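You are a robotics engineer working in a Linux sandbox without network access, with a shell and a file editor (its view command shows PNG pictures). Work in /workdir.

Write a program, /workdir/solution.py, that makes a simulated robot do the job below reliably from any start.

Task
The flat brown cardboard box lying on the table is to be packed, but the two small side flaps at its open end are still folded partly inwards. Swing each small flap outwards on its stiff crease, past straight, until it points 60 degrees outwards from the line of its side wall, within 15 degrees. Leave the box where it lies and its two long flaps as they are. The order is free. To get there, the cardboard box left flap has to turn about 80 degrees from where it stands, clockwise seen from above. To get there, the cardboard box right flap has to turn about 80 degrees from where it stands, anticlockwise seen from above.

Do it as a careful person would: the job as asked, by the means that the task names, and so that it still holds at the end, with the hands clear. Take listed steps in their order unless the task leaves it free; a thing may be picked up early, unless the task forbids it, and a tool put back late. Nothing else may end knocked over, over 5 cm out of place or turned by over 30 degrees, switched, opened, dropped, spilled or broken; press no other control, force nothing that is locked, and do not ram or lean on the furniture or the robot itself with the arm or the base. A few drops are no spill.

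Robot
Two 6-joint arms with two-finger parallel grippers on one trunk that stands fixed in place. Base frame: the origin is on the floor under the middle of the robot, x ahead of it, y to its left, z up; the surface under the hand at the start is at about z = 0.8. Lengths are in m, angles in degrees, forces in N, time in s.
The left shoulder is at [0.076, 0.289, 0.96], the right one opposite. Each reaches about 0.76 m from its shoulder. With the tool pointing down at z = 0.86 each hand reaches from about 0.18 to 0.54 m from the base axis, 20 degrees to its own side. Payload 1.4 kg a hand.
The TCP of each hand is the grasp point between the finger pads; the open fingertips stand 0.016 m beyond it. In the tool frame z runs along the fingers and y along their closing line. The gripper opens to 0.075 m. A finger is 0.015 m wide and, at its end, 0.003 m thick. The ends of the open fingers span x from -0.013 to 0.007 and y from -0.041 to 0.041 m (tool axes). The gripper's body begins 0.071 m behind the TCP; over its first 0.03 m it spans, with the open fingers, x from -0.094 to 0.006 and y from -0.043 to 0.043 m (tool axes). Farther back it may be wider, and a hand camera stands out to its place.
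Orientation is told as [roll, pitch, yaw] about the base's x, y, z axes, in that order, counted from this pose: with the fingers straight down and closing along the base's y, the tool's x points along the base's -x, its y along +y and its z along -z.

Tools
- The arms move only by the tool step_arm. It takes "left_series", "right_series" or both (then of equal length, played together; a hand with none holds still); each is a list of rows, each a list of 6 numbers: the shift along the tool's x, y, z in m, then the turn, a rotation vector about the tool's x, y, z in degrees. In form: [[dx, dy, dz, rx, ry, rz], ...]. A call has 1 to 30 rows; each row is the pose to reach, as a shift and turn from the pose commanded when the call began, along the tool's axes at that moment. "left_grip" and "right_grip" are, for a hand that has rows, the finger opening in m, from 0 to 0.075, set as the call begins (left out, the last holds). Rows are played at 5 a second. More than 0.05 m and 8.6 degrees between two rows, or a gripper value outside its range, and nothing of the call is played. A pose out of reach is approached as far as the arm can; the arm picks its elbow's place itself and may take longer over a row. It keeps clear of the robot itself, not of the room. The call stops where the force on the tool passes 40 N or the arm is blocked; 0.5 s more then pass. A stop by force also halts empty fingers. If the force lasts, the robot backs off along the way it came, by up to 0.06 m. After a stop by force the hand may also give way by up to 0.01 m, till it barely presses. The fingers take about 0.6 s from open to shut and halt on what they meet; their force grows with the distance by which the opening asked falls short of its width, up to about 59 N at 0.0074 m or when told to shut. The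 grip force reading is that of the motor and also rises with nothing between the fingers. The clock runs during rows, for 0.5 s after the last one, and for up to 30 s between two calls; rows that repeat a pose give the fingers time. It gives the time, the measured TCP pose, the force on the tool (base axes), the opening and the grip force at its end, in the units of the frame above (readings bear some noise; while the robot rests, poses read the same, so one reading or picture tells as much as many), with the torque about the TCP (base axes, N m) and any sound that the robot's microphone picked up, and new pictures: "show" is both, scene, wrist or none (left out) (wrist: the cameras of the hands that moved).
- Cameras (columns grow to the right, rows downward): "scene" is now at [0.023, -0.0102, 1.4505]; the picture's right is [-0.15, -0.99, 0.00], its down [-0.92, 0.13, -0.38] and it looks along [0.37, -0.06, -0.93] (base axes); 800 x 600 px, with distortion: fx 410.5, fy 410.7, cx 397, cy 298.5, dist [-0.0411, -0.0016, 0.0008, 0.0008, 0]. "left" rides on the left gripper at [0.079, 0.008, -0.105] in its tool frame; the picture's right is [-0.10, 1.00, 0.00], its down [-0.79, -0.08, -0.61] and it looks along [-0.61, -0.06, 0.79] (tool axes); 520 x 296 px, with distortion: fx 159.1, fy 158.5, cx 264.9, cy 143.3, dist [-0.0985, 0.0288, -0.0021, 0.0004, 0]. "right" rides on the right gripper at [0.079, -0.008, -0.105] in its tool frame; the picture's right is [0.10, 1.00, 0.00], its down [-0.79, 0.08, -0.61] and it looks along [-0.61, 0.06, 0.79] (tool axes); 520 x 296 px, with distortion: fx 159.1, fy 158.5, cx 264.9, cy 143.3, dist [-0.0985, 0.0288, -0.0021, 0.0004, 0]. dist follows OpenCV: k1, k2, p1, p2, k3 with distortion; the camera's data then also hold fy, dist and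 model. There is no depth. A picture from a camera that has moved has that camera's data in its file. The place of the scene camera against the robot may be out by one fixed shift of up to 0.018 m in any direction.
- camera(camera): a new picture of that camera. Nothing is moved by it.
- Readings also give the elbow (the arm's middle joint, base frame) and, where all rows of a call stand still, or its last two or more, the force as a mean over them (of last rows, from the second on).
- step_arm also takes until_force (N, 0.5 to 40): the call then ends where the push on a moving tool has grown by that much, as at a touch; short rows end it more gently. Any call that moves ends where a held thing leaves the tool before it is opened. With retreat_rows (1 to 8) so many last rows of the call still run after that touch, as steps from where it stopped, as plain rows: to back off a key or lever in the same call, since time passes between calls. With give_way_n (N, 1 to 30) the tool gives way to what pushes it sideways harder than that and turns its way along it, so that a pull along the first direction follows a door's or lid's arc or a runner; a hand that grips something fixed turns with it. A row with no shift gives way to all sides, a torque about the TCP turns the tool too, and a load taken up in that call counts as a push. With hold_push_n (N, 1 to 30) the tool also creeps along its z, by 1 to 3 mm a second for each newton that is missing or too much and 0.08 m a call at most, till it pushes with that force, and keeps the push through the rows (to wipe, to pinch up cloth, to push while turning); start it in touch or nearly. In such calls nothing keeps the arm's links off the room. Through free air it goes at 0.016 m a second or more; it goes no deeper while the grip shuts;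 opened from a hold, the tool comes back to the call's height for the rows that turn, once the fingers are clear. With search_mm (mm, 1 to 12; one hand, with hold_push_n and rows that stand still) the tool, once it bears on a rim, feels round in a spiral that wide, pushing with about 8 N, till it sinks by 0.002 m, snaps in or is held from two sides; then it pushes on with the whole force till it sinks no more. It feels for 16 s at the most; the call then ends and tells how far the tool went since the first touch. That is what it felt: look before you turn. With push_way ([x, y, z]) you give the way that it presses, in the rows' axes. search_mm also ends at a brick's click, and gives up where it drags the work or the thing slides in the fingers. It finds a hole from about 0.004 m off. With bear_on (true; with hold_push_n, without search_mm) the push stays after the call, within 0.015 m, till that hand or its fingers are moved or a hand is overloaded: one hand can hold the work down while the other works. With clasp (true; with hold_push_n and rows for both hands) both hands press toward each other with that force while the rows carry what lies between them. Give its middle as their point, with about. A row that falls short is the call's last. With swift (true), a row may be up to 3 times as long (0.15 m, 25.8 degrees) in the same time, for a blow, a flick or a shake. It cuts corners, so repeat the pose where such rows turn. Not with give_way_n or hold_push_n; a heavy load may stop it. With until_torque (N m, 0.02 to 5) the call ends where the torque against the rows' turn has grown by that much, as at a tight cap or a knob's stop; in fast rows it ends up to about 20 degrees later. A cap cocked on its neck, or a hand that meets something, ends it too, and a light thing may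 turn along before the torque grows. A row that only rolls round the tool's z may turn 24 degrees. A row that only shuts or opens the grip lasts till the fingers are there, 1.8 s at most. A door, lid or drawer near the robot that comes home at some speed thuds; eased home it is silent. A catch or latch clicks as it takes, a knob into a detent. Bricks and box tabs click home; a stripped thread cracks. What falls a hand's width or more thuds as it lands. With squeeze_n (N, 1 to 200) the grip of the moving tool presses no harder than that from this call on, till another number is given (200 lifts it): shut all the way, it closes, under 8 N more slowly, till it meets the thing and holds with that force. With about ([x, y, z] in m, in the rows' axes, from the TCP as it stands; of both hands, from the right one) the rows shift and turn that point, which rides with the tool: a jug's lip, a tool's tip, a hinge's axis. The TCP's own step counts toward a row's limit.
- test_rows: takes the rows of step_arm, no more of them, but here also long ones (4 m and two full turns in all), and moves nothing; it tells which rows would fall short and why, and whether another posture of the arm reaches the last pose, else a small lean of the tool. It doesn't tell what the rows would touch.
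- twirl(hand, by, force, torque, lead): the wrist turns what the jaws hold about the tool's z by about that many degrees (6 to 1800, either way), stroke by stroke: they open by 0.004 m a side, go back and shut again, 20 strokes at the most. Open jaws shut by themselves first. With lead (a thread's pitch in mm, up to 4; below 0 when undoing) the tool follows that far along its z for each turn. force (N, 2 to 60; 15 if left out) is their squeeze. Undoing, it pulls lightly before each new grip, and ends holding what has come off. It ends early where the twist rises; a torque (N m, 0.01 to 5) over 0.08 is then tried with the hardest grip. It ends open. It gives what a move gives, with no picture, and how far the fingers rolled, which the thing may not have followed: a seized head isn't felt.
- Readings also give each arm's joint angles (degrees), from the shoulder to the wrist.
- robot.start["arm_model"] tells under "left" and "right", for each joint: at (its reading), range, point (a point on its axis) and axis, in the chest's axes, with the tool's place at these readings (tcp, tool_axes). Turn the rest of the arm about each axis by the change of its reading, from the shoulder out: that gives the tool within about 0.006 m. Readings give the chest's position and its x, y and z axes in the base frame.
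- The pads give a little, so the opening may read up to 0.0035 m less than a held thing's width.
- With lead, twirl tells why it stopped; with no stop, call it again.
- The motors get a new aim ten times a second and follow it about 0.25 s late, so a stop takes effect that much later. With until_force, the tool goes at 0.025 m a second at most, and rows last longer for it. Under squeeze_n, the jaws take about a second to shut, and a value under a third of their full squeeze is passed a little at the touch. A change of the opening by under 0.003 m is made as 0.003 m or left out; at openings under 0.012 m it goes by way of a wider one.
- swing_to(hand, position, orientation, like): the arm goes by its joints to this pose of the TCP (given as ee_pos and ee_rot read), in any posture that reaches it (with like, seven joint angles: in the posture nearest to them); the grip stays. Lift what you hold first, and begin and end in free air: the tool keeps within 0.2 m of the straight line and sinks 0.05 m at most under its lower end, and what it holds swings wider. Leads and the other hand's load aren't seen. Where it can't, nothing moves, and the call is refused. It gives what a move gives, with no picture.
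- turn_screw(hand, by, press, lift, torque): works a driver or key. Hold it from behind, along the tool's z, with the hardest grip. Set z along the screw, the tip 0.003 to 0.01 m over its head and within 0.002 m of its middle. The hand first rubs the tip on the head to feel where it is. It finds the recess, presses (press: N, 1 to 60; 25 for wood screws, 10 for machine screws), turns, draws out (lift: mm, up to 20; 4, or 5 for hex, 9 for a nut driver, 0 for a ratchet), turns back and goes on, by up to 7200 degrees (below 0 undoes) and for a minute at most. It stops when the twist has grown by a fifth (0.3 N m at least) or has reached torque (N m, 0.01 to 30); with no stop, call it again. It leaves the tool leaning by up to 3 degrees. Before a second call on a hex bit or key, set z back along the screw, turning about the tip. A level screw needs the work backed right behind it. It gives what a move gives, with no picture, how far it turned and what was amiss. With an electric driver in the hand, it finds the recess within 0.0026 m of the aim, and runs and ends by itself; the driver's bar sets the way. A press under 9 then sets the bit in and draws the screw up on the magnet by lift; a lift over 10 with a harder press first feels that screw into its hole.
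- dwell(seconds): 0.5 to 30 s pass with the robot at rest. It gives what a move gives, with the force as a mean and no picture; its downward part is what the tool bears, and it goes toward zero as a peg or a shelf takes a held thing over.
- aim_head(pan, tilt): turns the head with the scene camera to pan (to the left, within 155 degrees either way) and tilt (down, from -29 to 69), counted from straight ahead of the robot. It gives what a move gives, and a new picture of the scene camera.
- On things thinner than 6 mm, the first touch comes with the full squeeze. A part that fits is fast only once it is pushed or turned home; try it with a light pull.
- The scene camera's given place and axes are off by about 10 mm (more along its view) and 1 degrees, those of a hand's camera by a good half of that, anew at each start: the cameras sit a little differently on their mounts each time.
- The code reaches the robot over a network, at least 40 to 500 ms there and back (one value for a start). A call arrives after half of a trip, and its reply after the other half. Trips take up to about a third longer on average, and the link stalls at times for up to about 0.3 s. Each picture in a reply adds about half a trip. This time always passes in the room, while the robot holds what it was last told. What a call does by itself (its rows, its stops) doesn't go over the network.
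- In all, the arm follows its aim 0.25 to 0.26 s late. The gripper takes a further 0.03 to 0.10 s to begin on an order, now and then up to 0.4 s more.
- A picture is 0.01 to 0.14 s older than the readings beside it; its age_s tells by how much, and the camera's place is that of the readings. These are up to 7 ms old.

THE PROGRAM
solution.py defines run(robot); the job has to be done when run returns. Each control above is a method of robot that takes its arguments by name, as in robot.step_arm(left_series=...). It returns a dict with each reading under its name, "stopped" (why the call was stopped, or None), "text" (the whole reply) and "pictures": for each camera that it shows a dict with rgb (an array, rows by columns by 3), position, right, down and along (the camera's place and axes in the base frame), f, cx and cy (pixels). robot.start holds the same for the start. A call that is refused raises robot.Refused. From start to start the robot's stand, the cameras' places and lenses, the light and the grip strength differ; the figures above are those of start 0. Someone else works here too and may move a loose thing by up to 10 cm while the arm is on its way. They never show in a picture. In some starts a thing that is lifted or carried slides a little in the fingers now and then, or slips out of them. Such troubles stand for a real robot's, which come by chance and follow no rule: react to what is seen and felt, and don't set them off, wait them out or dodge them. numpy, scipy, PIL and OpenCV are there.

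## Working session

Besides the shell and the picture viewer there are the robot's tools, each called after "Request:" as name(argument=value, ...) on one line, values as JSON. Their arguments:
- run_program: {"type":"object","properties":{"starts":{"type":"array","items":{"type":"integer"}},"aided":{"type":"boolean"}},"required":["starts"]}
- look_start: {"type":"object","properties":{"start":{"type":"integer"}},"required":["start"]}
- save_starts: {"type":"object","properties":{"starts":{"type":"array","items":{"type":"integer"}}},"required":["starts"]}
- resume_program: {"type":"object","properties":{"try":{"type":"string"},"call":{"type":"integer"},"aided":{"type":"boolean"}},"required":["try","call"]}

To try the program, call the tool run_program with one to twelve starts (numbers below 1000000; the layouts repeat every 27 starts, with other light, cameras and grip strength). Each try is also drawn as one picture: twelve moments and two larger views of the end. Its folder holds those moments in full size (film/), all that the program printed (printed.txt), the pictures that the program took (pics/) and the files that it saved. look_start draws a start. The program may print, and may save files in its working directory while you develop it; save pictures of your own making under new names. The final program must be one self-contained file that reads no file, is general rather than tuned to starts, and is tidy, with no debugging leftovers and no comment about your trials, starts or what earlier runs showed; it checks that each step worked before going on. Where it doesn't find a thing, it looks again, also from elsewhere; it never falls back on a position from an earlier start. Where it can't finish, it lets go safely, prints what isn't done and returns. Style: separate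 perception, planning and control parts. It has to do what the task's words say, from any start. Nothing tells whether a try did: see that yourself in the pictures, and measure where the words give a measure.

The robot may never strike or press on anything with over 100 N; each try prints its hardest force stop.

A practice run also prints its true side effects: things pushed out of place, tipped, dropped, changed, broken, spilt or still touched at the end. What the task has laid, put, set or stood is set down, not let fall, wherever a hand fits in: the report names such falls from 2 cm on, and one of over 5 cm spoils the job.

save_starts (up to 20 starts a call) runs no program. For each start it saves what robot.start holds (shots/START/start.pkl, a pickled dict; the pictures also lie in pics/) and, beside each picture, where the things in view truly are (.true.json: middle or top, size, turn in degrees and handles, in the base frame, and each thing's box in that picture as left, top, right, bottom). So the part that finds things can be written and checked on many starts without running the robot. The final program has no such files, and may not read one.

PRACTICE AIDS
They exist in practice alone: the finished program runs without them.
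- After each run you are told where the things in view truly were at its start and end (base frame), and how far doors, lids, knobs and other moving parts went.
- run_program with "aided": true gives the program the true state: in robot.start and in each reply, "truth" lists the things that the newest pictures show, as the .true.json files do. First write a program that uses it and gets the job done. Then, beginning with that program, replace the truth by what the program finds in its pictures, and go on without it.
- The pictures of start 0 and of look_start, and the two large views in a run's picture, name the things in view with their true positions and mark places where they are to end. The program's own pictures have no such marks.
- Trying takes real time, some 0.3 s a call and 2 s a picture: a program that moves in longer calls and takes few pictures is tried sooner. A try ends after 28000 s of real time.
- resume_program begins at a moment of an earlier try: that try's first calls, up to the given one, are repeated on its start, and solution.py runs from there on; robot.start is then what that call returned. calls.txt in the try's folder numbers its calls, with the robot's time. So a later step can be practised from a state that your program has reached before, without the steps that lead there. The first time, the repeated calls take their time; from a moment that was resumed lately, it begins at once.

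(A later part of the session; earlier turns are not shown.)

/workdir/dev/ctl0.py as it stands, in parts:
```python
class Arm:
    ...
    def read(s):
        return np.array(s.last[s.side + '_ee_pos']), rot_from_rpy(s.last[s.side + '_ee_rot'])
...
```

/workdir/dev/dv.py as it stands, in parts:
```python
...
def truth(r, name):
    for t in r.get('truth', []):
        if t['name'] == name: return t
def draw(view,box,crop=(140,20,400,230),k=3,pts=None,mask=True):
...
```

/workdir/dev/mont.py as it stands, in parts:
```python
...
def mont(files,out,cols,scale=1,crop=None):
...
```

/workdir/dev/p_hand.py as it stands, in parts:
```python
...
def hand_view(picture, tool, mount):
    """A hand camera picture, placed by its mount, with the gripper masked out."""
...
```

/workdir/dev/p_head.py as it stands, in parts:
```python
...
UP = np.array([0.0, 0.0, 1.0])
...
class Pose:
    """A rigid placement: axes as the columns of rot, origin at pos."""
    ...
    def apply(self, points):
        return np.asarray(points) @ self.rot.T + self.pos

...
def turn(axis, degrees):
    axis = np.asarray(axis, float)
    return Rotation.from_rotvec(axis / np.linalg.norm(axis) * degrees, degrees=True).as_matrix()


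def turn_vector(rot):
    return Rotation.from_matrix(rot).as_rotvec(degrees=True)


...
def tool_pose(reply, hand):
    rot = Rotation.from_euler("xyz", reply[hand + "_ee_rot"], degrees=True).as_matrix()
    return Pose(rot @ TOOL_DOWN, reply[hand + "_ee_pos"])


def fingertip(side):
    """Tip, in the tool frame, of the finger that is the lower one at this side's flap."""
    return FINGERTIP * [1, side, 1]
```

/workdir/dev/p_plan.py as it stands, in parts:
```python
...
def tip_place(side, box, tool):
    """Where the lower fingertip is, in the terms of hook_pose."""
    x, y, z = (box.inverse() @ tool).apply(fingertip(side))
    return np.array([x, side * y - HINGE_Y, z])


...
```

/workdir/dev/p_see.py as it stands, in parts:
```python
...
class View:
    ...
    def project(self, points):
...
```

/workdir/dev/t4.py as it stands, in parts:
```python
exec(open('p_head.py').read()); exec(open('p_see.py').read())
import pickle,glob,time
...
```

```bash
cd /workdir/dev; cat p_hand.py p_plan.py p_arm.py e5.py dv.py mont.py
```

```text
def find_fingertip(view, tool, side):
    """Pixel of an open finger's tip, which has to be seen against the cardboard; or None."""
    tip, root = view.project(tool.apply([fingertip(side), fingertip(side) + [-0.006, 0.001 * side, -0.02]]))
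    ahead = (tip - root) / np.linalg.norm(tip - root)
    across = ahead[::-1] * [1, -1]
    red = view.rgb[..., 0]

    near = np.stack(np.meshgrid(np.arange(-26, 27), np.arange(-26, 27)), axis=-1).reshape(-1, 2)
    wedge = np.outer(-np.arange(3, 16, 2), ahead)
    angles = np.radians(np.arange(-120, 121, 20))
    ring = np.concatenate([r * (np.outer(np.cos(angles), ahead) + np.outer(np.sin(angles), across))
                           for r in (3.5, 6)])
    dark = sample(red, (tip + near)[:, None] + wedge).mean(axis=1)
    around = sample(red, (tip + near)[:, None] + ring)
    best = np.argmax(around.mean(axis=1) - dark)
    finger, card = dark[best], np.median(around[best])
    if finger > 0.6 * card or np.percentile(around[best], 15) < 0.75 * card:
        return None

    a, b = np.meshgrid(np.arange(-6, 5, 0.125), np.arange(-6, 6.1, 0.125))
    close_up = tip + near[best] + a[..., None] * ahead + b[..., None] * across
    labels = cv2.connectedComponents((sample(red, close_up) < (finger + card) / 2).astype(np.uint8))[1]
    if labels[len(labels) // 2, 0] == 0:
        return None
    body = labels == labels[len(labels) // 2, 0]
    end = a[body].max()
    return tip + near[best] + end * ahead + b[body & (a > end - 2.5)].mean() * across


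def find_mount(view, tool):
    """The hand camera's true pose in the tool frame, told by the fingertips; or None."""
    seen = [find_fingertip(view, tool, side) for side in (-1, 1)]
    if any(pixel is None for pixel in seen):
        return None
    tips = np.array([fingertip(-1), fingertip(1)])
    fit = least_squares(lambda error: (view.project(tool.apply(tips - error)) - seen).ravel(),
                        np.zeros(3), x_scale=0.01)
    if np.abs(fit.fun).max() > 2.5 or np.linalg.norm(fit.x) > 0.03:
        return None
    return (tool.inverse() @ view.pose).shifted(fit.x)


def hand_view(picture, tool, mount):
    """A hand camera picture, placed by its mount, with the gripper masked out."""
    view = View(picture)
    view.pose = tool @ mount
    finger = np.array([[0.006, 0.0375, 0.016], [0.006, 0.041, 0.016], [-0.005, 0.0375, 0.016],
                       [0.006, 0.0375, -0.064], [0.006, 0.062, -0.06], [-0.07, 0.0375, -0.064]])
    for side in (-1, 1):
        view.hide(tool.apply(finger * [1, side, 1]), 2)
    view.hide(tool.apply([[x, y, z] for x in (-0.075, 0.006) for y in (-0.06, 0.06)
                          for z in (-0.064, -0.13)]), 2)
    return view


# --------------------------------------------------------------------------
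# Planning
# --------------------------------------------------------------------------

PARKED = {"left": Pose(TOOL_DOWN, [0.22, 0.42, 1.0]), "right": Pose(TOOL_DOWN, [0.24, -0.36, 1.0])}
HOOK_PITCH, HOOK_YAW = 35, 15           # the finger slopes down into the box and aims outwards
SLOT_Z = 0.016                          # height of the fingertip between the long flaps


def hook_pose(side, place):
    """Tool pose in the box frame that puts the lower fingertip at a place by a small flap.

    place is (out of the open end, outwards from the side wall, up) from the foot of the
    flap's crease. The finger's straight edge and the camera face outwards.
    """
    level = np.array([[0, 0, -1], [side, 0, 0], [0, -side, 0]])
    rot = turn([0, -1, 0], HOOK_PITCH) @ turn(UP, -side * HOOK_YAW) @ level
    tip = [place[0], side * (HINGE_Y + place[1]), place[2]]
    return Pose(rot, tip - rot @ fingertip(side))


def tip_place(side, box, tool):
    """Where the lower fingertip is, in the terms of hook_pose."""
    x, y, z = (box.inverse() @ tool).apply(fingertip(side))
    return np.array([x, side * y - HINGE_Y, z])


def transit_pose():
    """Tool pose in the box frame, high before the open end, midway between the two rolls."""
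    rot = turn(UP, 180) @ turn([0, -1, 0], 40) @ TOOL_DOWN
    return Pose(rot, [0.06, 0.0, 0.21])


def path_rows(start, poses, step, turn_step=7.0):
    """Poses along a path through the given ones, no more than a step apart."""
    rows = []
    for goal in poses:
        shift, spin = goal.pos - start.pos, turn_vector(start.rot.T @ goal.rot)
        count = int(np.ceil(max(np.linalg.norm(shift) / step, np.linalg.norm(spin) / turn_step, 1)))
        for share in np.arange(1, count + 1) / count:
            rot = Rotation.from_rotvec(share * spin, degrees=True).as_matrix()
            rows.append(Pose(start.rot @ rot, start.pos + share * shift))
        start = goal
    return rows


# --------------------------------------------------------------------------
# Control
# --------------------------------------------------------------------------

class Arm:
    """Moves one arm along base-frame paths and keeps track of its commanded pose."""

    def __init__(self, robot, hand):
        self.robot, self.hand = robot, hand
        self.reply = robot.start
        self.command = self.pose

    @property
    def pose(self):
        return tool_pose(self.reply, self.hand)

    def follow(self, poses, step=0.03, show=None):
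        """Go through the poses, step metres a row."""
        path = path_rows(self.command, poses, step)
        while path:
            part, path = path[:30], path[30:]
            back = self.command.inverse()
            rows = [np.r_[row.pos, turn_vector(row.rot)].tolist() for row in (back @ p for p in part)]
            options = {self.hand + "_series": rows, self.hand + "_grip": OPENING}
            if show and not path:
                options["show"] = show
            self.reply = self.robot.step_arm(**options)
            self.command = part[-1]
            if self.reply["stopped"] or np.linalg.norm(self.pose.pos - self.command.pos) > 0.02:
                self.command = self.pose
                raise Trouble(f"the {self.hand} arm did not get there: "
                              f"{self.reply['stopped'] or 'out of reach'}")


import pickle
LOG=[]
def keep(tag, r, **kw):
    LOG.append((tag, r, kw)); return r
def run(robot):
    try: run2(robot)
    except Trouble as e: print('TROUBLE', e)
    finally: pickle.dump(LOG, open('log.pkl', 'wb'))
def run2(robot):
    np.set_printoptions(precision=1, suppress=True)
    L, R = Arm(robot, 'left'), Arm(robot, 'right')
    keep('start', robot.start)
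    rng = np.random.default_rng(int(abs(robot.start['left_ee_pos'][0]) * 1e4))
    L.follow([PARKED['left']]); R.follow([PARKED['right']])
    r = keep('head', robot.aim_head(pan=5, tilt=55))
    S = dict(box=find_box(View(r['pictures']['scene'])), mount=None)
    def look(s, tag, reaches=(8, 4, 2), slack=.006, tilt=1.5):
        r = R.reply
        V = hand_view(r['pictures']['right'], R.pose, S['mount'])
        fit = fit_box(V, S['box'], reaches, slack, tilt)
        if fit is None or fit.share < .5:
            keep((s, tag), r); raise Trouble('lost %s %s' % (tag, fit))
        S['box'] = fit.box
        keep((s, tag), r, box=(fit.box.rot, fit.box.pos), cmd=(R.command.rot, R.command.pos), mount=(S['mount'].rot, S['mount'].pos))
        return tip_place(s, S['box'], R.pose)
    def go(s, places, step=.02, show='wrist', lag=0):
        R.follow([(S['box'] @ hook_pose(s, p)).shifted(lag) for p in places], step, show)
    def servo(s, tag, place, step=.006):
        go(s, [place], step)
        for i in range(3):
            err = look(s, tag) - place
            if np.abs(err).max() < .002 or i == 2: return
            go(s, [place], step, lag=0.7 * (R.command.pos - R.pose.pos))
    for s in (-1, 1):
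        R.follow([S['box'] @ transit_pose()])
        go(s, [(0.02, -.06, .14), (-.03, -.06, .11)], .03)
        if S['mount'] is None:
            V = View(R.reply['pictures']['right'])
            S['mount'] = R.pose.inverse() @ V.pose
        look(s, 'S0', (36, 20, 10, 5, 3, 2), .02, 4)
        go(s, [(-.03, -.06, .075)])
        m = find_mount(View(R.reply['pictures']['right']), R.pose)
        if m is not None: S['mount'] = m
        else: print('no mount')
        look(s, 'S1', (20, 10, 5, 3, 2), .02, 4)
        if s < 0:
            keep((s, 'narrow'), robot.step_arm(right_series=[[0] * 6] * 5, right_grip=.02, show='wrist'))
            robot.step_arm(right_series=[[0] * 6] * 3, right_grip=OPENING)
        go(s, [(.045, -.02, .075), (.045, -.02, .05)]); look(s, 'V2')
        for k in range(2):
            servo(s, 'V3', np.array([.038, -.02, SLOT_Z]))
            servo(s, 'V4', np.array([.009, -.018, SLOT_Z]), .004)
            if k == 0:
                path = [(.009, rng.uniform(.003, .014), SLOT_Z)]
            else:
                path = [(.009, .006, SLOT_Z), (.007, .012, SLOT_Z), (.005, .016, SLOT_Z)]
            go(s, path, .002); p = look(s, 'C')
            go(s, [(p[0] + .004, p[1] - .006, SLOT_Z), (.038, p[1] - .015, SLOT_Z), (.038, -.055, .022)], .01); look(s, 'I1')
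            go(s, [(.04, -.055, .07), (-.01, -.055, .07)]); look(s, 'I2')
            go(s, [(.04, -.03, .07), (.038, -.03, .04)]); look(s, 'I3')
        go(s, [(.05, -.04, .14)], show=None)
    R.follow([S['box'] @ transit_pose(), PARKED['right']], show='scene'); keep('end', R.reply)
import pickle,glob,time,sys
from mont import mont
np.set_printoptions(precision=1,suppress=True,linewidth=200)
def truth(r, name):
    for t in r.get('truth', []):
        if t['name'] == name: return t
def draw(view,box,crop=(140,20,400,230),k=3,pts=None,mask=True):
    im=cv2.resize(view.rgb.astype(np.uint8),None,fx=k,fy=k,interpolation=cv2.INTER_CUBIC)
    if mask:
        cs,_=cv2.findContours(cv2.resize((view.usable<.5).astype(np.uint8),None,fx=k,fy=k,interpolation=cv2.INTER_NEAREST),cv2.RETR_LIST,cv2.CHAIN_APPROX_NONE)
        cv2.drawContours(im,cs,-1,(0,160,255),1)
    if box is not None:
        for p in view.project(box.apply(box_edges()[1])): cv2.circle(im,tuple(np.round(((p+.5)*k-.5)*4).astype(int)),4,(0,255,0),-1,shift=2)
    for p in ([] if pts is None else pts): cv2.circle(im,tuple(np.round(((p+.5)*k-.5)*4).astype(int)),4,(255,0,255),-1,shift=2)
    return np.ascontiguousarray(im[crop[1]*k:crop[3]*k,crop[0]*k:crop[2]*k])
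import sys
from PIL import Image, ImageDraw
def mont(files,out,cols,scale=1,crop=None):
    ims=[Image.open(f).convert('RGB') if isinstance(f,str) else Image.fromarray(f) for f in files]
    if crop: ims=[i.crop(crop) for i in ims]
    ims=[i.resize((int(i.width*scale),int(i.height*scale)),Image.LANCZOS) for i in ims]
    w,h=max(i.width for i in ims),max(i.height for i in ims)
    M=Image.new('RGB',(w*min(cols,len(ims)),h*((len(ims)+cols-1)//cols)))
    for k,i in enumerate(ims):
        if isinstance(files[k],str): ImageDraw.Draw(i).text((3,3),files[k].replace('runs/','').replace('/pics',''),fill=(255,255,0))
        M.paste(i,(w*(k%cols),h*(k//cols)))
    M.save(out)
if __name__=='__main__':
    mont(sys.argv[4:],sys.argv[1],int(sys.argv[2]),float(sys.argv[3]))
```

Request:
run_program(starts=[1,2,3], aided=true)

```text
start 1: the program ran to its end; ended at 124 s after 53 calls; force stops 0; side effects: tall carton was pushed out of place; tall carton back was changed; picture: runs/007_start1/film.png
truly, at the start (base frame, m): cardboard box left flap middle [0.393, 0.137, 0.819], turned to -20.0 degrees (shut -90.0, open 60.0); cardboard box back flap middle [0.481, 0.042, 0.837], turned to 4.0 degrees (shut -90.0, open 60.0); cardboard box front flap middle [0.481, 0.042, 0.802], turned to -0.9 degrees (shut -90.0, open 60.0); tumbler middle [0.541, -0.208, 0.846], turned -135.0 degrees; cardboard box middle [0.637, 0.199, 0.819], turned -45.0 degrees; cereal bowl middle [0.679, -0.141, 0.834], turned -135.0 degrees; kitchen timer dial middle [0.629, -0.304, 0.848], turned to 0.0 degrees (shut 0.0, open 355.0); kitchen timer middle [0.629, -0.304, 0.817], turned -135.0 degrees
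truly, at the end (base frame, m): cardboard box left flap middle [0.458, 0.177, 0.819], turned to -20.0 degrees (shut -90.0, open 60.0); cardboard box right flap middle [0.649, 0.003, 0.819], turned to -20.1 degrees (shut -90.0, open 60.0); tumbler middle [0.541, -0.208, 0.846], turned -135.0 degrees; kitchen timer dial middle [0.629, -0.304, 0.848], turned to 0.0 degrees (shut 0.0, open 355.0); kitchen timer middle [0.629, -0.304, 0.817], turned -135.0 degrees
truly, parts that move: cardboard box left flap turns from -90 (shut) to 60 (open) degrees: -20 at the start, -20 to -20 on the way, -20 at the end; cardboard box back flap turns from -90 (shut) to 60 (open) degrees: 4 at the start, 3.7 to 60 on the way, 59.9 at the end; cardboard box front flap turns from -90 (shut) to 60 (open) degrees: -0.9 at the start, -1 to 1.9 on the way, 0.4 at the end; kitchen timer dial turns from 0 (shut) to 355 (open) degrees: 0 at the start, 0 to 0 on the way, 0 at the end; cardboard box right flap turns from -90 (shut) to 60 (open) degrees: -20 at the start, -20.1 to -20 on the way, -20.1 at the end
no mount

start 2: the program ran to its end; ended at 114 s after 52 calls; force stops 0; side effects: tall carton back was changed; picture: runs/007_start2/film.png
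truly, at the start (base frame, m): cardboard box left flap middle [0.357, 0.102, 0.819], turned to -20.0 degrees (shut -90.0, open 60.0); cardboard box back flap middle [0.445, 0.007, 0.837], turned to 4.0 degrees (shut -90.0, open 60.0); cardboard box front flap middle [0.445, 0.007, 0.802], turned to -0.9 degrees (shut -90.0, open 60.0); tumbler middle [0.506, -0.244, 0.846], turned -135.0 degrees; cardboard box middle [0.602, 0.164, 0.819], turned -45.0 degrees; cereal bowl middle [0.644, -0.177, 0.834], turned -135.0 degrees; kitchen timer dial middle [0.594, -0.339, 0.848], turned to 0.0 degrees (shut 0.0, open 355.0); kitchen timer middle [0.594, -0.339, 0.817], turned -135.0 degrees
truly, at the end (base frame, m): cardboard box left flap middle [0.356, 0.094, 0.819], turned to 25.4 degrees (shut -90.0, open 60.0); tumbler middle [0.506, -0.244, 0.846], turned -135.0 degrees; kitchen timer dial middle [0.594, -0.339, 0.848], turned to 0.0 degrees (shut 0.0, open 355.0); kitchen timer middle [0.594, -0.339, 0.817], turned -135.0 degrees; cardboard box back flap middle [0.454, 0.0, 0.838], turned to 17.9 degrees (shut -90.0, open 60.0)
truly, parts that move: cardboard box left flap turns from -90 (shut) to 60 (open) degrees: -20 at the start, -20 to 25.4 on the way, 25.4 at the end; cardboard box back flap turns from -90 (shut) to 60 (open) degrees: 4 at the start, 3.6 to 18.3 on the way, 17.9 at the end; cardboard box front flap turns from -90 (shut) to 60 (open) degrees: -0.9 at the start, -0.9 to 1.8 on the way, 1.8 at the end; kitchen timer dial turns from 0 (shut) to 355 (open) degrees: 0 at the start, 0 to 0 on the way, 0 at the end; cardboard box right flap turns from -90 (shut) to 60 (open) degrees: -20 at the start, -20 to 16.4 on the way, 16.4 at the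 end
no mount

start 3: the program ran to its end; ended at 91 s after 42 calls; force stops 0; side effects: tall carton back was changed; tall carton back is still touched; tall carton right does not stay where it was left; picture: runs/007_start3/film.png
truly, at the start (base frame, m): cardboard box left flap middle [0.322, 0.066, 0.819], turned to -20.0 degrees (shut -90.0, open 60.0); cardboard box back flap middle [0.41, -0.028, 0.837], turned to 4.0 degrees (shut -90.0, open 60.0); cardboard box front flap middle [0.41, -0.028, 0.802], turned to -0.9 degrees (shut -90.0, open 60.0); tumbler middle [0.47, -0.279, 0.846], turned -135.0 degrees; cereal bowl middle [0.608, -0.212, 0.834], turned -135.0 degrees; cardboard box middle [0.567, 0.128, 0.819], turned -45.0 degrees; kitchen timer dial middle [0.559, -0.375, 0.848], turned to 0.0 degrees (shut 0.0, open 355.0); kitchen timer middle [0.559, -0.375, 0.817], turned -135.0 degrees
truly, at the end (base frame, m): cardboard box left flap middle [0.366, 0.08, 0.819], turned to 1.3 degrees (shut -90.0, open 60.0); cardboard box right flap middle [0.56, -0.095, 0.819], turned to -20.2 degrees (shut -90.0, open 60.0); cardboard box back flap middle [0.462, -0.011, 0.832], turned to -28.4 degrees (shut -90.0, open 60.0); cardboard box front flap middle [0.461, -0.012, 0.802], turned to 1.5 degrees (shut -90.0, open 60.0); cereal bowl middle [0.608, -0.212, 0.834], turned -135.0 degrees; tumbler middle [0.47, -0.279, 0.846], turned -135.0 degrees; cardboard box middle [0.61, 0.152, 0.819], turned -42.0 degrees; trivet middle [0.796, -0.032, 0.809], turned -135.0 degrees; kitchen timer dial middle [0.559, -0.375, 0.848], turned to 0.0 degrees (shut 0.0, open 355.0); kitchen timer middle [0.559, -0.375, 0.817],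 turned -135.0 degrees; sponge middle [0.834, 0.121, 0.816]; lid middle [0.728, -0.375, 0.859], turned -45.0 degrees; food box middle [0.728, -0.375, 0.83], turned -45.0 degrees; pasta bowl middle [0.94, -0.219, 0.822], turned -135.0 degrees
truly, parts that move: cardboard box left flap turns from -90 (shut) to 60 (open) degrees: -20 at the start, -20 to 1.3 on the way, 1.3 at the end; cardboard box back flap turns from -90 (shut) to 60 (open) degrees: 4 at the start, -28.4 to 60 on the way, -28.4 at the end; cardboard box front flap turns from -90 (shut) to 60 (open) degrees: -0.9 at the start, -0.9 to 1.9 on the way, 1.5 at the end; kitchen timer dial turns from 0 (shut) to 355 (open) degrees: 0 at the start, 0 to 0 on the way, 0 at the end; cardboard box right flap turns from -90 (shut) to 60 (open) degrees: -20 at the start, -20.2 to -20 on the way, -20.2 at the end
no mount
TROUBLE the right arm did not get there: out of reach
```

```bash
cd /workdir/dev; cat > t8.py <<'EOF'
exec(open('p_head.py').read()); exec(open('p_see.py').read()); exec(open('p_hand.py').read()); exec(open('p_plan.py').read()); exec(open('dv.py').read())
for d in sys.argv[1:]:
    L=pickle.load(open(f'../runs/{d}/log.pkl','rb'))
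    print(d)
    ims=[]
    for tag,r,kw in L:
        fl={t['name'].split()[2]:t for t in r.get('truth',[]) if 'flap' in t['name']}
        if 'box' in kw:
            box=Pose(*kw['box']); s=tag[0]; T=tool_pose(r,'right'); m=Pose(*kw['mount'])
            tr=truth(r,'cardboard box')
            print(tag, tip_place(s,box,T)*1e3, 'boxpos',box.pos*1e3, 'rv', turn_vector(box.rot@turn(UP,-225)), 'lag',(T.pos-kw['cmd'][1])*1e3, 'mount',m.pos*1e3,{k:v.get('turned_to',v.get('angle')) for k,v in fl.items()})
            V=hand_view(r['pictures']['right'],T,m)
            im=draw(V,box,crop=(100,0,440,260),k=2,pts=V.project(T.apply([fingertip(-1),fingertip(1)])))
            cv2.putText(im,str(tag),(5,20),0,.7,(255,255,0),2); ims.append(im)
        else: print(tag)
    mont(ims[:12],f'/tmp/m_{d}.png',4,0.7)
print(fl)
EOF
python t8.py 007_start1 007_start2 007_start3
```

```text
007_start1
start
head
(-1, 'S0') [-12.7 -83.1 111.8] boxpos [491.6  55.5 797.5] rv [-1.2  0.5 -1.9] lag [-3.2 -3.8  0.4] mount [  80.1   -8.8 -104.2] {'left': None, 'back': None, 'front': None}
(-1, 'S1') [-29.9 -63.   77.2] boxpos [490.4  55.9 801.4] rv [-1.   0.7 -2.1] lag [ 0.8 -2.1  6.6] mount [  80.1   -8.8 -104.2] {'left': None, 'back': None, 'front': None}
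(-1, 'narrow')
(-1, 'V2') [ 40.4 -20.3  60.3] boxpos [490.4  53.  797.3] rv [-1.2  0.3 -2.1] lag [2.8 0.4 5.3] mount [  80.1   -8.8 -104.2] {'left': None, 'back': None, 'front': None}
(-1, 'V3') [ 47.6 -20.   26.9] boxpos [498.8  60.3 792. ] rv [-0.6 -0.2 -1.9] lag [0.8 0.2 5.5] mount [  80.1   -8.8 -104.2] {'left': None, 'back': None, 'front': None}
(-1, 'V3') [ 47.8 -18.5  17.8] boxpos [505.9  64.7 788.2] rv [-0.1 -0.3 -1.8] lag [-0.5 -1.2  2.1] mount [  80.1   -8.8 -104.2] {'left': None, 'back': None, 'front': None}
(-1, 'V3') [ 40.2 -17.9  17.1] boxpos [507.7  64.3 787.4] rv [ 0.  -0.4 -1.9] lag [-1.5 -0.7  1.5] mount [  80.1   -8.8 -104.2] {'left': None, 'back': None, 'front': None}
(-1, 'V4') [ 10.6 -20.4  21.6] boxpos [506.2  67.  787.8] rv [-0.1 -0.7 -2.1] lag [-1.3 -0.3  5.6] mount [  80.1   -8.8 -104.2] {'left': None, 'back': None, 'front': None}
(-1, 'V4') [  8.9 -20.9  20. ] boxpos [505.   68.6 788.1] rv [-0.1 -0.6 -2. ] lag [-0.5 -1.   8.3] mount [  80.1   -8.8 -104.2] {'left': None, 'back': None, 'front': None}
(-1, 'V4') [  7.2 -20.6  19.1] boxpos [504.2  69.  789.4] rv [-0.4 -0.7 -2.2] lag [ 1.7 -1.1  9.9] mount [  80.1   -8.8 -104.2] {'left': None, 'back': None, 'front': None}
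(-1, 'C') [ 9.8 -7.4 19.5] boxpos [500.5  77.2 788.8] rv [ 0.2 -0.5 -3.3] lag [ 6.7 -2.1  4.5] mount [  80.1   -8.8 -104.2] {'left': None, 'back': None, 'front': None}
(-1, 'I1') [ 41.  -36.2  16.9] boxpos [515.1  70.2 790.1] rv [-0.8 -0.2 -1.5] lag [-1.4  2.3 -4.2] mount [  80.1   -8.8 -104.2] {'left': None, 'back': None, 'front': None}
(-1, 'I2') [ -6.2 -49.8  56.4] boxpos [518.6  63.3 802.1] rv [-1.7 -0.7 -1.2] lag [-3.1 -4.8 -3.2] mount [  80.1   -8.8 -104.2] {'left': None, 'back': None, 'front': None}
(-1, 'I3') [ 39.5 -30.7  49. ] boxpos [519.5  66.2 797.3] rv [-0.7  0.3 -1.4] lag [0.9 0.9 6.8] mount [  80.1   -8.8 -104.2] {'left': None, 'back': None, 'front': None}
(-1, 'V3') [ 37.1 -21.1  20. ] boxpos [521.   67.  798.3] rv [-0.8  0.1 -0.9] lag [ 1.9 -0.3  4.8] mount [  80.1   -8.8 -104.2] {'left': None, 'back': None, 'front': None}
(-1, 'V3') [ 38.5 -20.1  17. ] boxpos [522.   65.6 798. ] rv [-0.8  0.1 -1. ] lag [ 2.1 -1.9  3.9] mount [  80.1   -8.8 -104.2] {'left': None, 'back': None, 'front': None}
(-1, 'V4') [  9.3 -22.5  21.4] boxpos [520.8  68.5 797.6] rv [-0.7 -0.  -0.9] lag [ 1.1 -1.1  5.2] mount [  80.1   -8.8 -104.2] {'left': None, 'back': None, 'front': None}
(-1, 'V4') [ 10.1 -17.8  15.9] boxpos [520.9  68.3 798.5] rv [-0.8 -0.  -0.8] lag [-0.3 -1.6  4.3] mount [  80.1   -8.8 -104.2] {'left': None, 'back': None, 'front': None}
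(-1, 'C') [ 8.1 14.6 17.2] boxpos [521.8  68.5 799.7] rv [-0.7 -0.2 -0.7] lag [-0.7 -3.   2.4] mount [  80.1   -8.8 -104.2] {'left': None, 'back': None, 'front': None}
(-1, 'I1') [ 40.5 -49.6  15.5] boxpos [523.4  64.1 797.4] rv [-1.  -0.1 -1.4] lag [-2.9 -0.9 -9.2] mount [  80.1   -8.8 -104.2] {'left': None, 'back': None, 'front': None}
(-1, 'I2') [ -2.9 -61.7  71.5] boxpos [525.3  72.7 798.4] rv [-0.6  0.6 -1.2] lag [ 1.5 -2.   3.8] mount [  80.1   -8.8 -104.2] {'left': None, 'back': None, 'front': None}
(-1, 'I3') [ 37.2 -31.3  49.9] boxpos [526.   72.9 798.7] rv [-1.   0.5 -1.5] lag [ 1.7  0.4 10.1] mount [  80.1   -8.8 -104.2] {'left': None, 'back': None, 'front': None}
(1, 'S0') [ -8.3 -67.3 111.1] boxpos [544.5  84.9 800.8] rv [ 0.4  0.3 -1.1] lag [-2.4 -0.2  2.8] mount [  80.1   -8.8 -104.2] {'left': None, 'right': None, 'back': None, 'front': None}
(1, 'S1') [-25.8 -56.6  76.4] boxpos [542.6  88.2 800.5] rv [-0.3 -0.1 -1.3] lag [-3.  -0.9  1.9] mount [  77.1   -7.6 -101.7] {'left': None, 'right': None, 'back': None, 'front': None}
(1, 'V2') [ 52.  -23.8  63. ] boxpos [551.2  92.5 797.4] rv [-0.6 -0.  -1. ] lag [ 1.   2.2 10.7] mount [  77.1   -7.6 -101.7] {'left': None, 'right': None, 'back': None, 'front': None}
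(1, 'V3') [ 42.7 -20.5  15.8] boxpos [552.5  95.3 799.1] rv [-0.5  0.  -1. ] lag [-2.  -0.2  1.3] mount [  77.1   -7.6 -101.7] {'left': None, 'right': None, 'back': None, 'front': None}
(1, 'V3') [ 37.4 -19.1  19.6] boxpos [551.9  95.7 798.2] rv [-0.4  0.1 -1.1] lag [-1.2 -0.4  3.6] mount [  77.1   -7.6 -101.7] {'left': None, 'right': None, 'back': None, 'front': None}
(1, 'V3') [ 38.3 -19.   18.3] boxpos [551.9  97.7 798.1] rv [-0.5 -0.1 -1. ] lag [-0.6  0.7  5.2] mount [  77.1   -7.6 -101.7] {'left': None, 'right': None, 'back': None, 'front': None}
(1, 'V4') [  7.9 -13.6  22. ] boxpos [549.4  99.  798.4] rv [-0.6 -0.1 -0.7] lag [ 1.6 -1.1  6.4] mount [  77.1   -7.6 -101.7] {'left': None, 'right': None, 'back': None, 'front': None}
(1, 'V4') [  7.9 -16.8  19.8] boxpos [549.7  99.2 798.3] rv [-0.6 -0.2 -0.8] lag [ 2.6 -0.9  8.5] mount [  77.1   -7.6 -101.7] {'left': None, 'right': None, 'back': None, 'front': None}
(1, 'V4') [  8.1 -17.4  17.8] boxpos [549.5  99.4 798.7] rv [-0.5 -0.2 -0.8] lag [ 2.7 -0.5  8.1] mount [  77.1   -7.6 -101.7] {'left': None, 'right': None, 'back': None, 'front': None}
(1, 'C') [ 7.4 -2.  23.5] boxpos [553.9  94.3 796. ] rv [-0.5 -0.3 -0.6] lag [-2.2  4.1  5. ] mount [  77.1   -7.6 -101.7] {'left': None, 'right': None, 'back': None, 'front': None}
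(1, 'I1') [ 36.3 -47.6  16. ] boxpos [549.8  97.8 796.3] rv [-0.  -0.5 -1.2] lag [ 1.5 -0.8 -6.4] mount [  77.1   -7.6 -101.7] {'left': None, 'right': None, 'back': None, 'front': None}
(1, 'I2') [ -8.1 -55.2  74.7] boxpos [551.8  96.3 798.2] rv [ 0.3 -1.5  0.5] lag [ 0.3 -1.4  7.5] mount [  77.1   -7.6 -101.7] {'left': None, 'right': None, 'back': None, 'front': None}
(1, 'I3') [ 34.7 -34.   53.2] boxpos [554.8  93.  795.7] rv [ 0.2 -1.1  0.5] lag [ 2.   1.4 10.6] mount [  77.1   -7.6 -101.7] {'left': None, 'right': None, 'back': None, 'front': None}
(1, 'V3') [ 40.  -20.6  18.9] boxpos [554.8  93.7 795.6] rv [ 0.1 -1.   0.2] lag [-2.2 -0.6  2.9] mount [  77.1   -7.6 -101.7] {'left': None, 'right': None, 'back': None, 'front': None}
(1, 'V3') [ 38.8 -19.2  15.6] boxpos [553.1  94.8 795.7] rv [ 0.1 -1.   0.3] lag [-2.8 -0.2  1.7] mount [  77.1   -7.6 -101.7] {'left': None, 'right': None, 'back': None, 'front': None}
(1, 'V4') [  8.  -13.7  23. ] boxpos [551.3  96.9 796.6] rv [ 0.1 -1.   0.3] lag [ 1.4 -0.6  7.9] mount [  77.1   -7.6 -101.7] {'left': None, 'right': None, 'back': None, 'front': None}
(1, 'V4') [  8.8 -15.9  17.8] boxpos [551.3  97.1 796.9] rv [ 0.2 -1.   0.3] lag [ 2.4 -1.6  7.7] mount [  77.1   -7.6 -101.7] {'left': None, 'right': None, 'back': None, 'front': None}
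(1, 'V4') [  8.5 -17.7  17.9] boxpos [551.1  96.8 796.8] rv [ 0.2 -0.9  0.3] lag [ 2.  -1.1  7. ] mount [  77.1   -7.6 -101.7] {'left': None, 'right': None, 'back': None, 'front': None}
(1, 'C') [ 4.8 10.  23.4] boxpos [554.8  94.1 794.8] rv [ 0.2 -1.2  0.3] lag [-0.8  1.3  6. ] mount [  77.1   -7.6 -101.7] {'left': None, 'right': None, 'back': None, 'front': None}
(1, 'I1') [ 38.6 -54.8  12.7] boxpos [554.2  93.1 796.4] rv [ 0.4 -1.2  1.1] lag [ 0.7 -0.6 -8.1] mount [  77.1   -7.6 -101.7] {'left': None, 'right': None, 'back': None, 'front': None}
(1, 'I2') [ -7.  -52.9  76.8] boxpos [555.4  97.1 795.7] rv [ 0.6 -1.3  1. ] lag [-0.1 -0.1  6. ] mount [  77.1   -7.6 -101.7] {'left': None, 'right': None, 'back': None, 'front': None}
(1, 'I3') [ 34.6 -34.7  50.7] boxpos [558.4  93.4 795.3] rv [ 0.4 -1.   0.8] lag [ 1.2  1.7 10.7] mount [  77.1   -7.6 -101.7] {'left': None, 'right': None, 'back': None, 'front': None}
end
007_start2
start
head
(-1, 'S0') [-30.5 -59.7 124.2] boxpos [452.    4.2 784.3] rv [-2.4  3.2  0.5] lag [-5.1 -3.7 -0.3] mount [  78.    -7.8 -104.1] {'left': None, 'back': None, 'front': None}
(-1, 'S1') [-15.  -57.9  91.2] boxpos [466.7  13.5 773.5] rv [-2.   0.7  0. ] lag [-0.   0.4  5.1] mount [ 72.9   1.  -99. ] {'left': None, 'back': None, 'front': None}
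(-1, 'narrow')
(-1, 'V2') [ 45.1 -18.7  47.2] boxpos [468.2  13.6 777.7] rv [-2.8  2.3  0.4] lag [1.1 0.6 4.1] mount [ 72.9   1.  -99. ] {'left': None, 'back': None, 'front': None}
(-1, 'V3') [ 51.  -17.4  19.6] boxpos [477.4  19.4 772.1] rv [-1.8  2.5  0.6] lag [-1.7 -1.9 -0.2] mount [ 72.9   1.  -99. ] {'left': None, 'back': None, 'front': None}
(-1, 'V3') [ 41.  -19.5  18.7] boxpos [478.9  21.1 770.3] rv [-1.5  2.5  0.6] lag [-2.  -1.2  1.2] mount [ 72.9   1.  -99. ] {'left': None, 'back': None, 'front': None}
(-1, 'V3') [ 41.5 -19.9  18.8] boxpos [480.2  23.1 771.1] rv [-1.6  2.2  0.1] lag [-2.3 -0.5  4.1] mount [ 72.9   1.  -99. ] {'left': None, 'back': None, 'front': None}
(-1, 'V4') [ 10.7 -22.6  20.4] boxpos [478.8  26.  772.2] rv [-1.4  1.9  0.2] lag [ 0.3 -1.8  5.4] mount [ 72.9   1.  -99. ] {'left': None, 'back': None, 'front': None}
(-1, 'V4') [  6.7 -19.7  20.1] boxpos [478.7  25.7 772. ] rv [-1.3  1.8  0.4] lag [ 2.2 -1.7  7.7] mount [ 72.9   1.  -99. ] {'left': None, 'back': None, 'front': None}
(-1, 'V4') [  5.8 -18.9  19.6] boxpos [478.4  25.9 772.2] rv [-1.4  1.7  0.4] lag [3.7 0.5 9. ] mount [ 72.9   1.  -99. ] {'left': None, 'back': None, 'front': None}
(-1, 'C') [ 4.8 -2.2 22. ] boxpos [473.3  29.1 770.5] rv [-1.1  1.4 -0.4] lag [ 6.6 -0.9  4.2] mount [ 72.9   1.  -99. ] {'left': None, 'back': None, 'front': None}
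(-1, 'I1') [ 24.8 -33.5  21. ] boxpos [478.   12.7 771.8] rv [-1.8  2.   2.2] lag [-3.   4.1  0.3] mount [ 72.9   1.  -99. ] {'left': None, 'back': None, 'front': None}
(-1, 'I2') [-15.9 -57.5  60.9] boxpos [472.4   7.4 784.2] rv [-2.5  2.7  3.1] lag [-0.8 -3.   2.9] mount [ 72.9   1.  -99. ] {'left': None, 'back': None, 'front': None}
(-1, 'I3') [ 36.7 -31.6  46.3] boxpos [472.    7.8 782.5] rv [-2.5  3.4  2.9] lag [2.4 0.9 5.8] mount [ 72.9   1.  -99. ] {'left': None, 'back': None, 'front': None}
(-1, 'V3') [ 38.8 -22.4  19.8] boxpos [472.6   9.4 783.5] rv [-2.6  3.5  2.9] lag [ 1.8 -0.7  4.9] mount [ 72.9   1.  -99. ] {'left': None, 'back': None, 'front': None}
(-1, 'V3') [ 40.  -19.3  15.5] boxpos [473.1   9.7 784. ] rv [-2.6  3.4  3. ] lag [-0.4 -1.4  3.5] mount [ 72.9   1.  -99. ] {'left': None, 'back': None, 'front': None}
(-1, 'V4') [ 10.5 -18.4  17.5] boxpos [473.9   9.7 785.3] rv [-2.6  3.2  3.1] lag [-0.2 -1.7  2.8] mount [ 72.9   1.  -99. ] {'left': None, 'back': None, 'front': None}
(-1, 'C') [14.4 -0.4 17.4] boxpos [465.2  20.8 782.9] rv [-2.3  3.1  1.4] lag [-0.2 -3.5 -0.4] mount [ 72.9   1.  -99. ] {'left': None, 'back': None, 'front': None}
(-1, 'I1') [ 42.1 -52.9  15. ] boxpos [466.7  19.7 781.8] rv [-2.1  3.3  1.1] lag [-2.4 -2.  -7.8] mount [ 72.9   1.  -99. ] {'left': None, 'back': None, 'front': None}
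(-1, 'I2') [-16.1 -58.9  68.2] boxpos [460.2  15.7 786. ] rv [-2.5  3.1  1.2] lag [-0.2 -1.9  1.4] mount [ 72.9   1.  -99. ] {'left': None, 'back': None, 'front': None}
(-1, 'I3') [ 39.  -30.2  48.8] boxpos [461.6  16.5 782.9] rv [-2.7  3.3  1.1] lag [1.3 0.6 6.2] mount [ 72.9   1.  -99. ] {'left': None, 'back': None, 'front': None}
(1, 'S0') [-32.3 -59.1 104.8] boxpos [458.3  12.4 786. ] rv [-2.7  2.   0.5] lag [-3.4 -3.8 -0.7] mount [ 72.9   1.  -99. ] {'left': None, 'back': None, 'front': None}
(1, 'S1') [-29.3 -57.4  80. ] boxpos [458.7  13.7 786.8] rv [-3.1  2.1  0.4] lag [ 2.  -0.5  6.2] mount [ 72.9   1.  -99. ] {'left': None, 'back': None, 'front': None}
(1, 'V2') [ 46.6 -21.4  63.4] boxpos [461.   14.7 779.3] rv [-2.8  2.7  0.4] lag [1.  0.9 5.2] mount [ 72.9   1.  -99. ] {'left': None, 'right': None, 'back': None, 'front': None}
(1, 'V3') [ 43.4 -21.   14.4] boxpos [462.8  17.  781.5] rv [-2.9  2.9  0.4] lag [-2.5 -0.6  0.8] mount [ 72.9   1.  -99. ] {'left': None, 'right': None, 'back': None, 'front': None}
(1, 'V3') [ 39.  -19.   20.1] boxpos [464.4  19.3 780.3] rv [-2.7  2.7  0.3] lag [-0.4  0.4  3.4] mount [ 72.9   1.  -99. ] {'left': None, 'right': None, 'back': None, 'front': None}
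(1, 'V3') [ 39.2 -19.1  16.7] boxpos [464.1  19.1 780.8] rv [-2.7  2.7  0.4] lag [-0.7 -1.   3.5] mount [ 72.9   1.  -99. ] {'left': None, 'right': None, 'back': None, 'front': None}
(1, 'V4') [  8.9 -15.6  17.6] boxpos [462.1  20.4 782.8] rv [-2.7  2.6  0.4] lag [-0.3 -0.2  3.7] mount [ 72.9   1.  -99. ] {'left': None, 'right': None, 'back': None, 'front': None}
(1, 'V4') [  7.7 -17.9  17. ] boxpos [461.7  19.6 783.5] rv [-2.7  2.6  0.6] lag [0.3 0.  4.3] mount [ 72.9   1.  -99. ] {'left': None, 'right': None, 'back': None, 'front': None}
(1, 'C') [12.6 -1.9 19.5] boxpos [468.3  15.6 781.8] rv [-2.6  2.5  0.9] lag [-3.1  1.6  2. ] mount [ 72.9   1.  -99. ] {'left': None, 'right': None, 'back': None, 'front': None}
(1, 'I1') [ 38.7 -52.9  19.2] boxpos [467.6  16.8 780.4] rv [-2.8  2.4  1.3] lag [ 0.7 -0.6 -3.9] mount [ 72.9   1.  -99. ] {'left': None, 'right': None, 'back': None, 'front': None}
(1, 'I2') [-16.8 -54.7  68. ] boxpos [463.2  11.7 785.2] rv [-2.9  2.3  1.1] lag [-0.1 -0.6  2.7] mount [ 72.9   1.  -99. ] {'left': None, 'right': None, 'back': None, 'front': None}
(1, 'I3') [ 39.2 -32.5  51.6] boxpos [466.3  12.2 779.9] rv [-2.8  2.6  1. ] lag [1.  1.5 6. ] mount [ 72.9   1.  -99. ] {'left': None, 'right': None, 'back': None, 'front': None}
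(1, 'V3') [ 41.9 -19.5  19.6] boxpos [468.8  15.9 780.3] rv [-2.6  2.7  1.1] lag [0.3 0.6 3.9] mount [ 72.9   1.  -99. ] {'left': None, 'right': None, 'back': None, 'front': None}
(1, 'V3') [ 41.6 -19.2  14.2] boxpos [468.1  17.  780.5] rv [-2.6  2.7  1.2] lag [-2.2 -1.5  1.2] mount [ 72.9   1.  -99. ] {'left': None, 'right': None, 'back': None, 'front': None}
(1, 'V3') [ 36.8 -18.   18. ] boxpos [467.1  17.8 780.5] rv [-2.6  2.6  1.2] lag [-0.4 -0.6  2.9] mount [ 72.9   1.  -99. ] {'left': None, 'right': None, 'back': None, 'front': None}
(1, 'V4') [  7.3 -16.7  18.3] boxpos [465.8  16.7 782.8] rv [-2.6  2.6  1.2] lag [ 0.5 -0.9  4.6] mount [ 72.9   1.  -99. ] {'left': None, 'right': None, 'back': None, 'front': None}
(1, 'V4') [  7.1 -17.7  18.2] boxpos [465.8  16.5 782.9] rv [-2.7  2.6  1.2] lag [1.6 0.3 5.6] mount [ 72.9   1.  -99. ] {'left': None, 'right': None, 'back': None, 'front': None}
(1, 'V4') [  7.  -17.8  17.7] boxpos [465.6  16.3 783.2] rv [-2.7  2.5  1.2] lag [2.3 1.2 6. ] mount [ 72.9   1.  -99. ] {'left': None, 'right': None, 'back': None, 'front': None}
(1, 'C') [11.4 -1.5 19.9] boxpos [477.   10.3 781.5] rv [-2.6  2.5  2.7] lag [-2.8  3.6  2.5] mount [ 72.9   1.  -99. ] {'left': None, 'right': None, 'back': None, 'front': None}
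(1, 'I1') [ 39.5 -53.   16.3] boxpos [475.4  11.4 781. ] rv [-2.7  2.6  3.1] lag [-0.4 -1.  -6.2] mount [ 72.9   1.  -99. ] {'left': None, 'right': None, 'back': None, 'front': None}
(1, 'I2') [-15.6 -55.7  67.6] boxpos [471.3   5.9 784.7] rv [-2.9  2.4  2.9] lag [-1.6 -1.   1.5] mount [ 72.9   1.  -99. ] {'left': None, 'right': None, 'back': None, 'front': None}
(1, 'I3') [ 40.6 -31.4  51.7] boxpos [474.3   7.5 780.3] rv [-2.6  2.7  2.9] lag [0.6 0.7 6.5] mount [ 72.9   1.  -99. ] {'left': None, 'right': None, 'back': None, 'front': None}
end
007_start3
start
head
(-1, 'S0') [-36.9 -44.1 109. ] boxpos [416.9 -14.9 802.7] rv [-0.6 -1.6 -0.2] lag [-2.2 -2.9  1.1] mount [  78.    -7.9 -103.7] {'left': None, 'back': None, 'front': None}
(-1, 'S1') [-32.5 -55.7  80. ] boxpos [416.9 -17.6 804.1] rv [-0.6 -1.1 -0.4] lag [-0.4  2.1  6.7] mount [  78.    -7.9 -103.7] {'left': None, 'back': None, 'front': None}
(-1, 'narrow')
(-1, 'V2') [ 45.9 -23.6  59.5] boxpos [417.4 -13.4 801.3] rv [-0.7 -2.2 -0.1] lag [0.7 0.5 4.6] mount [  78.    -7.9 -103.7] {'left': None, 'back': None, 'front': None}
(-1, 'V3') [ 47.6 -21.5  24.3] boxpos [424.2  -5.4 795.6] rv [ 0.1 -2.3 -0. ] lag [ 0.6 -0.5  2.8] mount [  78.    -7.9 -103.7] {'left': None, 'back': None, 'front': None}
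(-1, 'V3') [ 44.9 -20.4  16.5] boxpos [427.6  -2.2 793.6] rv [ 0.5 -2.3  0.2] lag [-0.8 -2.6  0.5] mount [  78.    -7.9 -103.7] {'left': None, 'back': None, 'front': None}
(-1, 'V3') [ 36.7 -20.5  18.2] boxpos [427.   -2.7 792.8] rv [ 0.6 -2.3  0.2] lag [-0.3 -1.8  2.1] mount [  78.    -7.9 -103.7] {'left': None, 'back': None, 'front': None}
(-1, 'V4') [  6.9 -19.5  20.2] boxpos [425.2  -4.3 793.5] rv [ 0.3 -2.7 -0.1] lag [ 0.5 -1.   4.2] mount [  78.    -7.9 -103.7] {'left': None, 'back': None, 'front': None}
(-1, 'V4') [  6.2 -17.5  18. ] boxpos [425.   -4.7 794.2] rv [ 0.3 -2.6 -0.1] lag [1.4 0.7 5.9] mount [  78.    -7.9 -103.7] {'left': None, 'back': None, 'front': None}
(-1, 'V4') [  5.4 -17.6  17.4] boxpos [424.9  -6.1 795.1] rv [ 0.2 -2.6 -0.1] lag [2.8 1.5 6.6] mount [  78.    -7.9 -103.7] {'left': None, 'back': None, 'front': None}
(-1, 'C') [ 8.9 -3.7 19.6] boxpos [419.6   3.5 792.9] rv [ 0.8 -2.5 -1.1] lag [6.2 0.  3. ] mount [  78.    -7.9 -103.7] {'left': None, 'back': None, 'front': None}
(-1, 'I1') [ 42.6 -38.5  19.2] boxpos [432.6  -2.2 792.7] rv [-0.1 -2.4  0.7] lag [-2.2  0.1 -4.2] mount [  78.    -7.9 -103.7] {'left': None, 'back': None, 'front': None}
(-1, 'I2') [ -4.7 -48.6  59.2] boxpos [435.9  -8.6 801.9] rv [-0.8 -2.8  0.2] lag [-4.  -4.  -3.2] mount [  78.    -7.9 -103.7] {'left': None, 'back': None, 'front': None}
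(-1, 'I3') [ 37.6 -33.6  44.5] boxpos [434.8  -5.5 800.3] rv [-0.1 -2.2 -0.1] lag [1.8 0.8 4.8] mount [  78.    -7.9 -103.7] {'left': None, 'back': None, 'front': None}
(-1, 'V3') [ 36.2 -23.3  16.9] boxpos [434.6  -4.6 802.4] rv [-0.2 -2.1  0.3] lag [ 2.5 -0.9  3.3] mount [  78.    -7.9 -103.7] {'left': None, 'back': None, 'front': None}
(-1, 'V3') [ 36.7 -19.6  16.2] boxpos [434.4  -5.  803.1] rv [-0.2 -2.   0.3] lag [1.9 0.1 3.4] mount [  78.    -7.9 -103.7] {'left': None, 'back': None, 'front': None}
(-1, 'V4') [  9.4 -19.1  20.6] boxpos [434.9  -4.5 802.5] rv [-0.2 -2.1  0.4] lag [ 0.  -0.9  4.1] mount [  78.    -7.9 -103.7] {'left': None, 'back': None, 'front': None}
(-1, 'V4') [ 10.8 -18.6  14.1] boxpos [434.6  -4.7 802.8] rv [-0.1 -2.   0.3] lag [-1.1 -2.4  1.5] mount [  78.    -7.9 -103.7] {'left': None, 'back': None, 'front': None}
(-1, 'C') [ 9.2 14.7 13.8] boxpos [435.4  -4.  803.9] rv [-0.  -2.1  0.6] lag [-1.5 -3.3 -1.1] mount [  78.    -7.9 -103.7] {'left': None, 'back': None, 'front': None}
(-1, 'I1') [ 39.  -51.5  18.6] boxpos [435.8  -7.3 802.4] rv [-0.4 -2.  -0.2] lag [-1.9 -0.1 -5.1] mount [  78.    -7.9 -103.7] {'left': None, 'back': None, 'front': None}
(-1, 'I2') [ -2.6 -55.8  72. ] boxpos [439.3  -2.2 802.3] rv [ 0.  -1.3 -0.1] lag [-1.  -1.4  2.9] mount [  78.    -7.9 -103.7] {'left': None, 'back': None, 'front': None}
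(-1, 'I3') [ 36.9 -33.   45.1] boxpos [439.5  -0.7 803.7] rv [-0.3 -1.7 -0.1] lag [2.2 0.2 5.7] mount [  78.    -7.9 -103.7] {'left': None, 'back': None, 'front': None}
(1, 'S0') [  1.3 -78.3 110.6] boxpos [468.7   5.6 805.9] rv [-0.1 -0.5  0.2] lag [-2.7 -2.9  0.9] mount [  78.    -7.9 -103.7] {'left': None, 'right': None, 'back': None, 'front': None}
(1, 'S1') [-24.2 -53.3  84.4] boxpos [465.1  13.1 798. ] rv [-0.2 -1.   0. ] lag [-3.6 -1.4  2.3] mount [ 68.3  -4.5 -97.4] {'left': None, 'right': None, 'back': None, 'front': None}
(1, 'V2') [ 50.7 -19.5  53.1] boxpos [469.9  18.2 799.4] rv [-1.2 -0.9  0.1] lag [1.1 1.4 6.4] mount [ 68.3  -4.5 -97.4] {'left': None, 'right': None, 'back': None, 'front': None}
(1, 'V3') [ 43.2 -16.6  15.3] boxpos [468.3  22.  801. ] rv [-1.2 -0.9  0.4] lag [-1.8 -2.3  1.2] mount [ 68.3  -4.5 -97.4] {'left': None, 'right': None, 'back': None, 'front': None}
(1, 'V3') [ 37.4 -19.3  18. ] boxpos [468.1  22.  800.6] rv [-1.2 -0.9  0.3] lag [-0.7 -1.9  2.4] mount [ 68.3  -4.5 -97.4] {'left': None, 'right': None, 'back': None, 'front': None}
(1, 'V4') [ 12.  -17.5  20.1] boxpos [470.4  23.6 801.1] rv [-1.4 -0.8  0.4] lag [ 0.2 -0.8  5. ] mount [ 68.3  -4.5 -97.4] {'left': None, 'right': None, 'back': None, 'front': None}
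(1, 'V4') [  5.9 -18.   13.3] boxpos [468.7  21.9 804. ] rv [-1.8 -0.8  0.4] lag [ 0.3 -0.4  4.3] mount [ 68.3  -4.5 -97.4] {'left': None, 'right': None, 'back': None, 'front': None}
(1, 'V4') [  6.3 -18.3  11.8] boxpos [467.5  21.  803.8] rv [-1.6 -0.6  0.4] lag [ 0.9  0.5 -1.8] mount [ 68.3  -4.5 -97.4] {'left': None, 'right': None, 'back': None, 'front': None}
(1, 'C') [11.3 -3.6 13.9] boxpos [473.   16.2 802. ] rv [-1.7 -0.9  0.8] lag [-3.9  2.7 -3.7] mount [ 68.3  -4.5 -97.4] {'left': None, 'right': None, 'back': None, 'front': None}
(1, 'I1') [ 37.5 -50.3  16.9] boxpos [469.6  18.8 802.4] rv [-1.2 -1.   0.7] lag [ 0.3 -0.5 -5.3] mount [ 68.3  -4.5 -97.4] {'left': None, 'right': None, 'back': None, 'front': None}
(1, 'I2') [ -8.1 -55.5  74.9] boxpos [470.9  18.  801.1] rv [-1.1 -0.6  0.6] lag [-0.3 -1.9  3. ] mount [ 68.3  -4.5 -97.4] {'left': None, 'right': None, 'back': None, 'front': None}
(1, 'I3') [ 32.2 -31.9  55.8] boxpos [472.6  15.4 798.6] rv [-1.  -0.9  0.7] lag [ 3.   2.5 13.6] mount [ 68.3  -4.5 -97.4] {'left': None, 'right': None, 'back': None, 'front': None}
{'left': {'name': 'cardboard box left flap', 'centre': [0.354, 0.084, 0.819], 'handles': [[0.352, 0.082, 0.819]], 'moves': 'turns', 'axis': [0.0, 0.0, -1.0], 'pivot': [0.36, 0.09, 0.819], 'now': 1.3, 'shut_open': [-90.0, 60.0]}, 'right': {'name': 'cardboard box right flap', 'centre': [0.542, -0.097, 0.819], 'handles': [[0.54, -0.098, 0.819]], 'moves': 'turns', 'axis': [0.0, 0.0, 1.0], 'pivot': [0.55, -0.094, 0.819], 'now': -20.0, 'shut_open': [-90.0, 60.0]}, 'back': {'name': 'cardboard box back flap', 'centre': [0.449, -0.008, 0.843], 'handles': [[0.448, -0.009, 0.845]], 'moves': 'turns', 'axis': [-0.72, 0.7, 0.0], 'pivot': [0.452, -0.005, 0.836], 'now': 59.1, 'shut_open': [-90.0, 60.0]}, 'front':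 {'name': 'cardboard box front flap', 'centre': [0.446, -0.011, 0.802], 'handles': [[0.445, -0.012, 0.802]], 'moves': 'turns', 'axis': [0.72, -0.7, 0.0], 'pivot': [0.452, -0.005, 0.802], 'now': 1.5, 'shut_open': [-90.0, 60.0]}}
```

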